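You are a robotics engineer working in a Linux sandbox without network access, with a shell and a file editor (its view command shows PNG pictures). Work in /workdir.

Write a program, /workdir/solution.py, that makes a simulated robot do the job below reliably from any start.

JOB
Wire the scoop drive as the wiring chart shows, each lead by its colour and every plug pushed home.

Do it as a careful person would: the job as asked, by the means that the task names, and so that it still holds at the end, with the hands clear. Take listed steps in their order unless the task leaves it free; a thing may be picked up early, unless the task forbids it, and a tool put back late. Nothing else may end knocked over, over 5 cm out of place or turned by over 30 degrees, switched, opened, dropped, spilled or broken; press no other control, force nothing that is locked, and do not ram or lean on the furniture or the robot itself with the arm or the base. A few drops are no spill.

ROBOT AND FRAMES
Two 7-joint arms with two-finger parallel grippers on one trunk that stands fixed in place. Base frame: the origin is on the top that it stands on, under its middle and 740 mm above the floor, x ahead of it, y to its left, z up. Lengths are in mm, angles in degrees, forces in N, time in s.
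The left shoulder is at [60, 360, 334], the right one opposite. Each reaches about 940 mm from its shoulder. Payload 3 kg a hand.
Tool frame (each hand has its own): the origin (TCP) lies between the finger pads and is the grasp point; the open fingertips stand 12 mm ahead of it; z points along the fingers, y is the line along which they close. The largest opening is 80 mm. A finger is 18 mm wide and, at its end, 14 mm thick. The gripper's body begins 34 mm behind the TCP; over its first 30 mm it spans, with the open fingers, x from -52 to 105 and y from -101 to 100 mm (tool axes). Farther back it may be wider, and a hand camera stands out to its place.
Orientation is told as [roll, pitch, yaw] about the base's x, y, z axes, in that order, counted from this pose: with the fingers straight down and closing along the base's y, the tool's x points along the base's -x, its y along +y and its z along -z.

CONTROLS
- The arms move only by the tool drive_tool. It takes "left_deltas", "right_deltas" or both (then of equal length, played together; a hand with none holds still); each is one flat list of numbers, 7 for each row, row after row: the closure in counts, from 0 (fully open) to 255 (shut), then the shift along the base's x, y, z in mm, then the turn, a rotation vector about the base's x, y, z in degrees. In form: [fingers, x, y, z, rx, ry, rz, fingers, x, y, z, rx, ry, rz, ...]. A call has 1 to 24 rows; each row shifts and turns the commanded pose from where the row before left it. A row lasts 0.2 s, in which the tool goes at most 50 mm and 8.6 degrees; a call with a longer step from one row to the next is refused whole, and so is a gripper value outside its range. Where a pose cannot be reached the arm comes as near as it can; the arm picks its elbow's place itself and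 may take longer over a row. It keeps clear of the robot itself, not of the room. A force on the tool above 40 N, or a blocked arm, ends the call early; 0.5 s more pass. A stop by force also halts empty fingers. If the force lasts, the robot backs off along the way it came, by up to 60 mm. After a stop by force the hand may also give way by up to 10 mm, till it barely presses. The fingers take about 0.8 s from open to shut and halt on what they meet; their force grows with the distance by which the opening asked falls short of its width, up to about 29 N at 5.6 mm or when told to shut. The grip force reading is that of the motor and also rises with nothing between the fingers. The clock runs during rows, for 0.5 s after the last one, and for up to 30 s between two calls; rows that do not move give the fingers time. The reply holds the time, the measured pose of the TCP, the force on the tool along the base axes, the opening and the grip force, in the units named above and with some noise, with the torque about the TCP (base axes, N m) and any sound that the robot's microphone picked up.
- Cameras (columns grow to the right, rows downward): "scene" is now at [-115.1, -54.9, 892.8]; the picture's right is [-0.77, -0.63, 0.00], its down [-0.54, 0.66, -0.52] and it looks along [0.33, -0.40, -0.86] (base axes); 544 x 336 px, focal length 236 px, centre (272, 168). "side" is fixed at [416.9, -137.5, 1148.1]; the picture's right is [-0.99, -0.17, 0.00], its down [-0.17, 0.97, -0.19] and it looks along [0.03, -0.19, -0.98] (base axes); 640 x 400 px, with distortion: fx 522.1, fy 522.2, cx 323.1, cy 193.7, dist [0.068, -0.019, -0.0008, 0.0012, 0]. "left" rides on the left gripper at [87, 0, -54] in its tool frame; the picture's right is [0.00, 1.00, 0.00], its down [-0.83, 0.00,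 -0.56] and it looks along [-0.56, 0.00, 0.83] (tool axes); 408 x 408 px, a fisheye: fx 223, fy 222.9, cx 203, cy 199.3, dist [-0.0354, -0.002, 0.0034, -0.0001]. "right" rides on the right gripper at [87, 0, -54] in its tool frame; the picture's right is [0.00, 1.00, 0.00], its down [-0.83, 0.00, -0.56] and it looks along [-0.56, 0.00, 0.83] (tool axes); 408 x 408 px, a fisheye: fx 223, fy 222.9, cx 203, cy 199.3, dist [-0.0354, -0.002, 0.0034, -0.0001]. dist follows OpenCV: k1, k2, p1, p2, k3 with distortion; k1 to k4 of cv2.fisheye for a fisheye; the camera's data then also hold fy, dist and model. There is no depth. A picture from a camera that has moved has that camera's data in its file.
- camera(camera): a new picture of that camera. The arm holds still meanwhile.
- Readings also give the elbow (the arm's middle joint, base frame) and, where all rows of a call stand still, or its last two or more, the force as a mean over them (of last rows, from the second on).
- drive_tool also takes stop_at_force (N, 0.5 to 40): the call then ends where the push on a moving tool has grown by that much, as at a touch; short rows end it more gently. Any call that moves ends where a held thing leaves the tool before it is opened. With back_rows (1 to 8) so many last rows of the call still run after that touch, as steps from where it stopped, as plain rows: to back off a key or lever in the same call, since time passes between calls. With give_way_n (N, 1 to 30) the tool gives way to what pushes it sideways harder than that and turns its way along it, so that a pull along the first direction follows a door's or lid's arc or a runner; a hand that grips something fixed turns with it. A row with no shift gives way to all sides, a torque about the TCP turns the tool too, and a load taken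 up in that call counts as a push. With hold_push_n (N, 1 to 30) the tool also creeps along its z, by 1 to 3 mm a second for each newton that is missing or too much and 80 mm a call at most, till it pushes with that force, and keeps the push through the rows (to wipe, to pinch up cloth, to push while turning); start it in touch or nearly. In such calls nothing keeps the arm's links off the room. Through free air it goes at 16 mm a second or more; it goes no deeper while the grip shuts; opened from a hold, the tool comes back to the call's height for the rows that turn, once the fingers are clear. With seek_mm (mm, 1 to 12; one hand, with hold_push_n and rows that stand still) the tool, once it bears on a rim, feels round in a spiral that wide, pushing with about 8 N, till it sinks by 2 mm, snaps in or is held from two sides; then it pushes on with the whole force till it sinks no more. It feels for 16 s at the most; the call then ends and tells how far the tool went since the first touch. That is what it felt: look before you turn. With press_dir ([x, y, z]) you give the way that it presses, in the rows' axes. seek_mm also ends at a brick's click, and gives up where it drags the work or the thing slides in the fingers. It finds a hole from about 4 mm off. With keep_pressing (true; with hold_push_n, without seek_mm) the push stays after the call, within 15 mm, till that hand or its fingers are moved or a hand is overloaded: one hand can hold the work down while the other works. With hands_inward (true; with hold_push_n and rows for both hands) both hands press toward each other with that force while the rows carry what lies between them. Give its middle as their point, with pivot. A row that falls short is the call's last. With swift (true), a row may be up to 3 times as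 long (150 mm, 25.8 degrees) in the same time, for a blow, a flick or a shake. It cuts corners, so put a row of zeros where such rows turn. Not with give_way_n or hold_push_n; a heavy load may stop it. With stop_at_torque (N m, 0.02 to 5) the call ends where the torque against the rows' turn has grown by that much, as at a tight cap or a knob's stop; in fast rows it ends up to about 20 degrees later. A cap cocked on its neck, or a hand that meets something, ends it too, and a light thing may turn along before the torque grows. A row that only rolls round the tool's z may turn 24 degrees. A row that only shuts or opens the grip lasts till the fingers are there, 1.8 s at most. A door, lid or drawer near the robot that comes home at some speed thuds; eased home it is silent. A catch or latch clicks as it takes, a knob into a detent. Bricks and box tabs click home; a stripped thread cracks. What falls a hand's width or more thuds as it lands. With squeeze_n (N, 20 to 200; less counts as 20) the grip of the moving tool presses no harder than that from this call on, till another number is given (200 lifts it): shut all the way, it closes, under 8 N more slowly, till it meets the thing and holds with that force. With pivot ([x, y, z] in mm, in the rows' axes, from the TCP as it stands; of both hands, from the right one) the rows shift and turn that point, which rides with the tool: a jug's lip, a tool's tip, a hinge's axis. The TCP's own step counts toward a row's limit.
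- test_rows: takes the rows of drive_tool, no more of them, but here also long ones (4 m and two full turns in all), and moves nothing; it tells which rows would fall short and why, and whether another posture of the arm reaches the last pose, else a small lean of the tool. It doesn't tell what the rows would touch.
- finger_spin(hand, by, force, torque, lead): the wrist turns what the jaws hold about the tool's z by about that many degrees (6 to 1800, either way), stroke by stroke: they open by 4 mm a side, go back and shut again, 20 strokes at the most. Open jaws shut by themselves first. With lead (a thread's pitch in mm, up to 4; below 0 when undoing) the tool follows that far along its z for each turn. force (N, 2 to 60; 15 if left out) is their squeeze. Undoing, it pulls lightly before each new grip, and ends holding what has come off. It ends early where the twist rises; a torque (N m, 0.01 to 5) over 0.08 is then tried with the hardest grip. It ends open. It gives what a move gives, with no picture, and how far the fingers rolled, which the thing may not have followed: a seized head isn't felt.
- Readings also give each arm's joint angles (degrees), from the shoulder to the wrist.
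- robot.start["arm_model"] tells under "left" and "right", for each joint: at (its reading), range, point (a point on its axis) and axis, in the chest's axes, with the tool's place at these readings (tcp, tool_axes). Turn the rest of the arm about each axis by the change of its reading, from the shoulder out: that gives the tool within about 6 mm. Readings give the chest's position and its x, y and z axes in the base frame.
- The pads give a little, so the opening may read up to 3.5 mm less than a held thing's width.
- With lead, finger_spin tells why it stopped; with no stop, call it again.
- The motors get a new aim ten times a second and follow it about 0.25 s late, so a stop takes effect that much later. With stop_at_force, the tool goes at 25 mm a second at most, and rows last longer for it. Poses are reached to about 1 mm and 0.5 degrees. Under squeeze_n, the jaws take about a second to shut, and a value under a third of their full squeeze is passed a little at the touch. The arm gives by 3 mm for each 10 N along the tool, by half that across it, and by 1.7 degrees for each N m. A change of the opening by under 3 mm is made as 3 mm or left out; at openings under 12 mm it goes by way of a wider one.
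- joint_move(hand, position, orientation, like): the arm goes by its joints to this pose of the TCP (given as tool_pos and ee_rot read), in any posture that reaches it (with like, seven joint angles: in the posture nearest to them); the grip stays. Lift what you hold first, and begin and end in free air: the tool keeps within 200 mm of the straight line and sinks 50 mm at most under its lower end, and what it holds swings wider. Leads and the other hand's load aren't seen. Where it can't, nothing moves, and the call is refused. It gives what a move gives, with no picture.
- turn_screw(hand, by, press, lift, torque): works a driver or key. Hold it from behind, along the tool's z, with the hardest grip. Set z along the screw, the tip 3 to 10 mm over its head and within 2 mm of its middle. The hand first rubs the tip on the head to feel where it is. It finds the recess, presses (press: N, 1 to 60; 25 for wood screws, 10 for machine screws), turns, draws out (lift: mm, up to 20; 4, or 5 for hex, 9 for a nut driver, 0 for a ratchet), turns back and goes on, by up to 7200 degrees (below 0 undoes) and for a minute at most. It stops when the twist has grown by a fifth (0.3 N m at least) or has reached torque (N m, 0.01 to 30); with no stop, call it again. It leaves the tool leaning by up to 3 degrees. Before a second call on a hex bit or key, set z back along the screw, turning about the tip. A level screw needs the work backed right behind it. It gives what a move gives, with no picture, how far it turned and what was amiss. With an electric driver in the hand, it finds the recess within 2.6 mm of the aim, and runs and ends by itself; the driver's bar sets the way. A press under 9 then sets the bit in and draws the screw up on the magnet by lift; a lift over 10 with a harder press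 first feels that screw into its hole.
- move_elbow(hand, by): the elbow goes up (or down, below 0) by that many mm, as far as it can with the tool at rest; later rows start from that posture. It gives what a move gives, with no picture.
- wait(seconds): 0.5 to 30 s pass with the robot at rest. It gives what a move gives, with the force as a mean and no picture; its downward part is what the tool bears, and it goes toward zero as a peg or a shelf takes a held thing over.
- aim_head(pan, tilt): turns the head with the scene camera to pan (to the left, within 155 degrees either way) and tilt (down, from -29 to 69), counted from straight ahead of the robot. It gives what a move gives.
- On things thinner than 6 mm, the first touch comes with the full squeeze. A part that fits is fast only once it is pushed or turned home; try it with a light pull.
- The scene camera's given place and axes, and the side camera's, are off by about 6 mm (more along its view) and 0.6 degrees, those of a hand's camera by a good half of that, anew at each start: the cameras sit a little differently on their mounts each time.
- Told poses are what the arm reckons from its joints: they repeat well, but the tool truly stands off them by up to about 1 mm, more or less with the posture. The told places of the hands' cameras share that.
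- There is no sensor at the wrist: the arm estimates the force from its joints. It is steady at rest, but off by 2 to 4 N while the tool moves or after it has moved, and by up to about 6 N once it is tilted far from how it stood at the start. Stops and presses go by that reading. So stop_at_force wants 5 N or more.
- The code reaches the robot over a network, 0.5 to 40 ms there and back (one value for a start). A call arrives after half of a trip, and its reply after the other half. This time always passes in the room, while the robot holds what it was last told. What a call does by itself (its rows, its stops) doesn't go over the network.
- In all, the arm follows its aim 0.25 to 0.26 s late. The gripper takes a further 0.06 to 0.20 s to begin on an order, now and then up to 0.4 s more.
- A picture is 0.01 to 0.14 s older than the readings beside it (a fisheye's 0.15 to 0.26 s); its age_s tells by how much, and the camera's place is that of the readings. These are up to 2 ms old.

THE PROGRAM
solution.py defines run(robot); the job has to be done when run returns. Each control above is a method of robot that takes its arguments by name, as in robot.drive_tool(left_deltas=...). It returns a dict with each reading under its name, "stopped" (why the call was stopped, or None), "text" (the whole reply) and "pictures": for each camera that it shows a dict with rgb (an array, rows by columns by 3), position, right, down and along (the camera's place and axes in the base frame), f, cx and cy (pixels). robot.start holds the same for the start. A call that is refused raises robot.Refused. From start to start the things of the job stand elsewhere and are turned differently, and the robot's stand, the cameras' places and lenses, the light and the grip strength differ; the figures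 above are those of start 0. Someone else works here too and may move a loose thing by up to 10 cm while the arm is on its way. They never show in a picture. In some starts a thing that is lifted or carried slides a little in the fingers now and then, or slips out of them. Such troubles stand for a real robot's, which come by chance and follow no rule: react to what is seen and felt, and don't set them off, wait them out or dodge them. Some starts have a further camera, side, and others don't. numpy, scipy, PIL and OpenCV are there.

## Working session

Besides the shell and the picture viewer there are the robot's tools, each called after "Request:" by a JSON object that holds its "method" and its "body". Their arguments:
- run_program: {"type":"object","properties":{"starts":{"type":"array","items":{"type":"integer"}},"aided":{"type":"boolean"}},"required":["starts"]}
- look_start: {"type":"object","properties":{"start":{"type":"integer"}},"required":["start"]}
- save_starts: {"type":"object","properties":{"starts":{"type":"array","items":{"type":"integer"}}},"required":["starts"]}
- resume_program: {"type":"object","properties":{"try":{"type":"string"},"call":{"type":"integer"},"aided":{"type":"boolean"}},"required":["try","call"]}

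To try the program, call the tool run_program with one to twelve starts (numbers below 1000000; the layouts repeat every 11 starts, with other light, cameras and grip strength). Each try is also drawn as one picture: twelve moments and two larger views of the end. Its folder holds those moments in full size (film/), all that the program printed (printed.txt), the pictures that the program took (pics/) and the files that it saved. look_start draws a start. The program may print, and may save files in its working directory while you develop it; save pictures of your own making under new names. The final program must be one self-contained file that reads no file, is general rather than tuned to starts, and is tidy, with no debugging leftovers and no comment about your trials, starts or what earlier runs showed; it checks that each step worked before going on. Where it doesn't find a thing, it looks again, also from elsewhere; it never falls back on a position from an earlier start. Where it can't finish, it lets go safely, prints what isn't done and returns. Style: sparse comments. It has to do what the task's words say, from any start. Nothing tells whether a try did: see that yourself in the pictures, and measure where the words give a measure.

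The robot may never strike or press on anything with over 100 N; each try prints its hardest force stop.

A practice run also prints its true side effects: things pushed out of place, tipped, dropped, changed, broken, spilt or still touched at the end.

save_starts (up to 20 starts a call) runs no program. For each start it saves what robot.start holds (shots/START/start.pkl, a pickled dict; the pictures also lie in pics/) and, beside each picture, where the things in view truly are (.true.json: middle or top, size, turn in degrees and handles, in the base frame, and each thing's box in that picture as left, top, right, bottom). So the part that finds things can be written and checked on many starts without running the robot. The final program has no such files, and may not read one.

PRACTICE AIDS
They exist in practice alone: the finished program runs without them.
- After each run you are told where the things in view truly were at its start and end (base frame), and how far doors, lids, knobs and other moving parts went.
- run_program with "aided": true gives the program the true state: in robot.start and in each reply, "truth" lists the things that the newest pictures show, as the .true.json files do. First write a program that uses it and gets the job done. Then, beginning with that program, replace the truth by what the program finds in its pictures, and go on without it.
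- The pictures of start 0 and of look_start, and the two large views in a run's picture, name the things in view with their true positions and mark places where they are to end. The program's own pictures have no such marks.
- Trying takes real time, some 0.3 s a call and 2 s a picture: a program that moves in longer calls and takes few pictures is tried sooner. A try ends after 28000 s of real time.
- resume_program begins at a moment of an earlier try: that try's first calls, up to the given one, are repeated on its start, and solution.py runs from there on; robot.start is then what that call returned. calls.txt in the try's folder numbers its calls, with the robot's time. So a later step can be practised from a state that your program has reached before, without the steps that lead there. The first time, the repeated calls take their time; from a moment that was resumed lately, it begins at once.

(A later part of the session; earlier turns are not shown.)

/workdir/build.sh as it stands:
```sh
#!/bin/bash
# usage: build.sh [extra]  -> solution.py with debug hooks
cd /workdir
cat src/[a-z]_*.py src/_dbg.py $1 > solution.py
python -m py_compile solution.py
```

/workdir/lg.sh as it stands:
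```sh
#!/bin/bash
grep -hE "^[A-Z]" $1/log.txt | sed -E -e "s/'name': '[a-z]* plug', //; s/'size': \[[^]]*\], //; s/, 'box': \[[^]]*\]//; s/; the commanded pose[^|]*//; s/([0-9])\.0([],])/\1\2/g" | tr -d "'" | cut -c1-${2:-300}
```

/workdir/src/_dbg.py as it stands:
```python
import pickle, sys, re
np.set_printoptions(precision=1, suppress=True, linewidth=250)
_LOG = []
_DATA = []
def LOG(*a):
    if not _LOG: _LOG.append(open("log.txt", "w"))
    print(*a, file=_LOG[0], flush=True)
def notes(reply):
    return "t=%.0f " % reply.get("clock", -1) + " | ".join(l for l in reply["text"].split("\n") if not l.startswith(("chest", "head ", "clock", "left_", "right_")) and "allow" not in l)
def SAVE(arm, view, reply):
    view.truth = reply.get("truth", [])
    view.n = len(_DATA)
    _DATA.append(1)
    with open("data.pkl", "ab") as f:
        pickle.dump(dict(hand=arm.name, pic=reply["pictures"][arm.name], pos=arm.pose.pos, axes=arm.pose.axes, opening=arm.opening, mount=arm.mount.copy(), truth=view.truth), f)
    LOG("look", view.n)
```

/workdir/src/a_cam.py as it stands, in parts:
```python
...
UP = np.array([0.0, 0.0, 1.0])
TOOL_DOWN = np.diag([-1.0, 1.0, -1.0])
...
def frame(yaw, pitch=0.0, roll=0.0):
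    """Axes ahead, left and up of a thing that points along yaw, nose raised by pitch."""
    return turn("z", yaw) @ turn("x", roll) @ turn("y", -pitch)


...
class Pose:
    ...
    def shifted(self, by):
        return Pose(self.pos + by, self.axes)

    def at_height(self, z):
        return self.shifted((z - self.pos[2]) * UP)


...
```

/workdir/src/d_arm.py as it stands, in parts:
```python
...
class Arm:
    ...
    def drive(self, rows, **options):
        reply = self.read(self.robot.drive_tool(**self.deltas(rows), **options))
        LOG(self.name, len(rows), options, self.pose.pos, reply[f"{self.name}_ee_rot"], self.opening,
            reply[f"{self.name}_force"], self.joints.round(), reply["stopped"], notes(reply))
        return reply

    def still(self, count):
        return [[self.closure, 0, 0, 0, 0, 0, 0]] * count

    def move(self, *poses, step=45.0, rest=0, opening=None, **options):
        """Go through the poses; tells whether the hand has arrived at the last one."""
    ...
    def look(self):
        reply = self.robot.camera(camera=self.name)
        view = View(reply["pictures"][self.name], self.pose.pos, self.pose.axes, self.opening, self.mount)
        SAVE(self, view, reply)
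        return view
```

View /workdir/v/a.png

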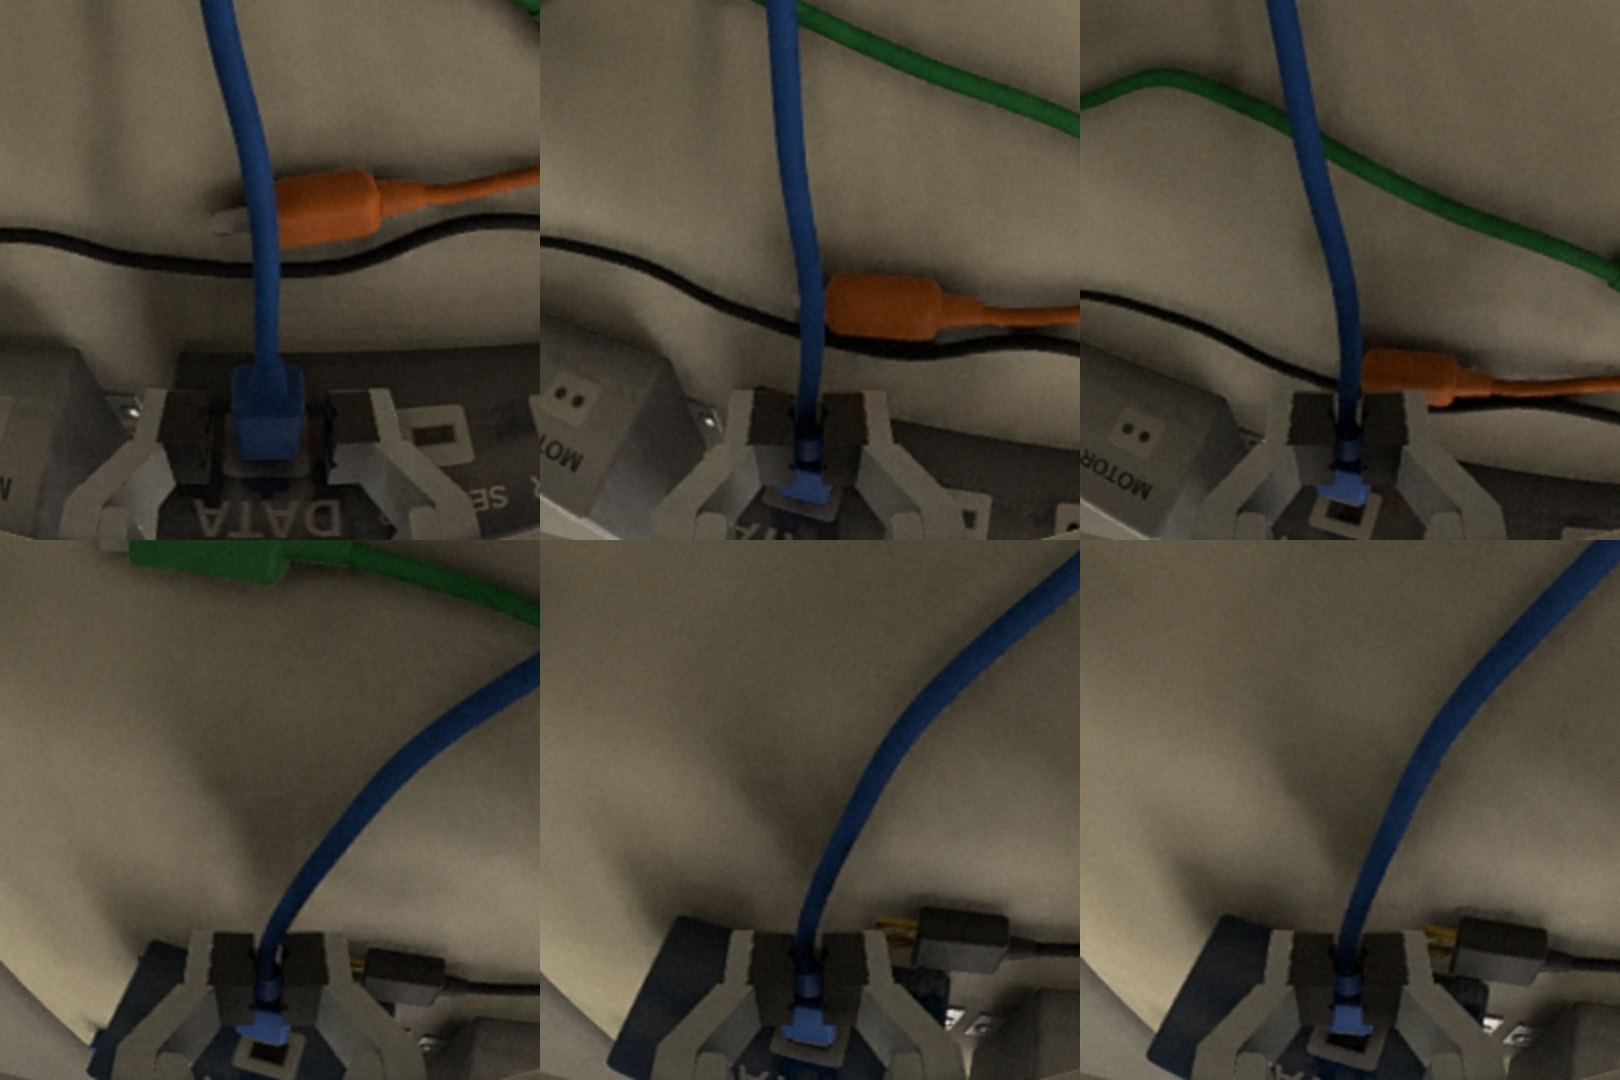

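```bash
cd /workdir && cat > x5.py <<'EOF'
def tr(v,c,p):
    T=[t for t in v.truth if t['name']==c+' plug']
    if not T: return None
    return min(T,key=lambda t:np.linalg.norm(np.array(t['centre'])-p))
def run(robot):
    a=Arm(robot,'right');a.closure=255.;I=np.array([0,1.,0])
    far=np.array([890.5,-150,34.2])
    ax=frame(0,10,-17)@TOOL_DOWN
    N=Pose(np.array([-24.0,0,0])-6*ax[:,2],ax)
    seat=Pose(far-13*I,frame(90))@N
    for dx,dz in ((0,0),(.8,0),(-.8,0),(0,.8),(0,-.8),(1.5,0),(-1.5,0),(0,1.5),(0,-1.5),(-2.2,0),(0,0)):
        o=np.array([dx,0,dz])
        a.move(seat.shifted(o-17*I),step=8,rest=1);p=a.pose.pos-seat.pos
        a.move(seat.shifted(o-7*I),step=2,stop_at_force=7)
        LOG('PECK',dx,dz,p,a.pose.pos-seat.pos,a.reply['right_force'],bool(a.reply['stopped']))
        a.move(a.pose.shifted(-10*I),step=5)
    a.move(seat.shifted(-17*I),step=8,rest=1);a.move(seat.shifted(-7*I),step=2,stop_at_force=7)
    r=a.drive(a.still(10),hold_push_n=24,press_dir=[0,1,0])
    v=a.look();LOG('PUSH','off',a.pose.pos-seat.pos,'snap' in r['text'],a.opening,tr(v,'blue',a.pose.pos),notes(r))
    a.move(rest=4,opening=24);a.move(a.pose.shifted(-15*I+30*UP),a.pose.shifted(-40*I).at_height(110));v=a.look();LOG('END',tr(v,'blue',far))
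EOF
./build.sh x5.py
```

```text
(no output)
```

Request:
{"method": "resume_program", "body": {"try": "016_start1", "call": 24, "aided": true}}

```text
start 1: the program ran to its end; ended at 94 s after 40 calls; force stops 0; side effects: none; picture: runs/017_start1/film.png
truly, at the start (base frame, mm): red lead middle [356.0, -360.0, 3.0]; red plug middle [207.0, -410.0, 7.0], turned 109.0 degrees; red plug middle [505.0, -310.0, 7.0], turned -71.0 degrees; orange lead middle [451.0, -242.0, 3.0]; orange plug middle [297.0, -274.0, 7.0], turned 102.0 degrees; orange plug middle [604.0, -211.0, 7.0], turned -78.0 degrees; black lead middle [670.0, -196.0, 3.0]; black plug middle [488.0, -211.0, 6.0], turned 95.0 degrees; black plug middle [853.0, -180.0, 6.0], turned -85.0 degrees; green lead middle [726.0, -285.0, 3.0]; green plug middle [541.0, -259.0, 6.0], turned 82.0 degrees; green plug middle [910.0, -310.0, 6.0], turned -98.0 degrees; blue lead middle [603.0, -378.0, 3.0]; blue plug middle [375.0, -398.0, 7.0], turned 95.0 degrees; blue plug middle [830.0, -358.0, 7.0], turned -85.0 degrees; wiring chart middle [512.0, 37.0, 140.0], turned 1.0 degrees
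truly, at the end (base frame, mm): red lead middle [356.0, -360.0, 3.0]; red plug middle [505.0, -310.0, 7.0], turned -71.0 degrees; orange lead middle [451.0, -242.0, 3.0]; orange plug middle [297.0, -274.0, 7.0], turned 102.0 degrees; orange plug middle [604.0, -211.0, 7.0], turned -78.0 degrees; black lead middle [670.0, -196.0, 3.0]; black plug middle [488.0, -211.0, 6.0], turned 95.0 degrees; black plug middle [853.0, -180.0, 6.0], turned -85.0 degrees; green lead middle [726.0, -285.0, 3.0]; green plug middle [541.0, -259.0, 6.0], turned 82.0 degrees; green plug middle [910.0, -310.0, 6.0], turned -98.0 degrees; blue lead middle [756.0, -310.0, 9.0]; blue plug middle [542.0, -377.0, 7.0], turned 97.0 degrees; blue plug middle [891.0, -162.0, 34.0], turned 1.0 degrees; wiring chart middle [512.0, 37.0, 140.0], turned 1.0 degrees; masking tape middle [1040.0, 160.0, 13.0], turned -168.0 degrees
```

```bash
cd /workdir && ./lg.sh $(ls -d runs/017*) 340
```

```text
PECK 0 0 [ -0.2 -16.9   0.2] [-0.1 -9.6 -0.7] [0.9, -7.5, -0.3] False
PECK 0.8 0 [  0.6 -16.6   0.8] [ 0.9 -9.9 -0.1] [0.4, -6.3, 0] False
PECK -0.8 0 [ -0.3 -17.5  -0.2] [-0.9 -9.8 -0.5] [0.9, -7.5, 0.2] False
PECK 0 0.8 [ -0.2 -17.2   0.8] [  0.7 -10.4   1. ] [0.3, -4, -0.8] True
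PECK 0 -0.8 [  0.4 -17.8  -1.2] [  0.5 -10.2  -1. ] [1.3, -2.6, 0.3] True
PECK 1.5 0 [  0.8 -17.3  -0.4] [ 1.6 -9.9 -0.1] [1.2, 1.2, 0.1] True
PECK -1.5 0 [ -1.7 -16.4  -1. ] [ -0.8 -14.9  -0.3] [0.2, -2.5, -0.4] True
PECK 0 1.5 [ -0.2 -17.4   1.8] [-0.1 -8.7  0.3] [0.6, 0.4, -0.7] True
PECK 0 -1.5 [ -0.4 -17.6  -1.4] [  0.6 -11.3  -2.2] [1.1, -3.6, 0.1] True
PECK -2.2 0 [ -2.2 -16.6  -0.6] [ -1.4 -15.3   0.1] [1.6, -2.3, -0.9] True
PECK 0 0 [ -0.2 -17.7  -0.8] [ 0.3 -9.2  0.1] [1.1, 1.2, -1.5] True
PUSH off [ 1.3 -2.6  0.2] True 6.0 {centre: [891, -162, 34], yaw: 3, tilt: 91, foot_top_z: [26, 41]} t=90 heard: snap
END {centre: [891, -162, 34], yaw: 1, tilt: 91, foot_top_z: [27, 41]}
```

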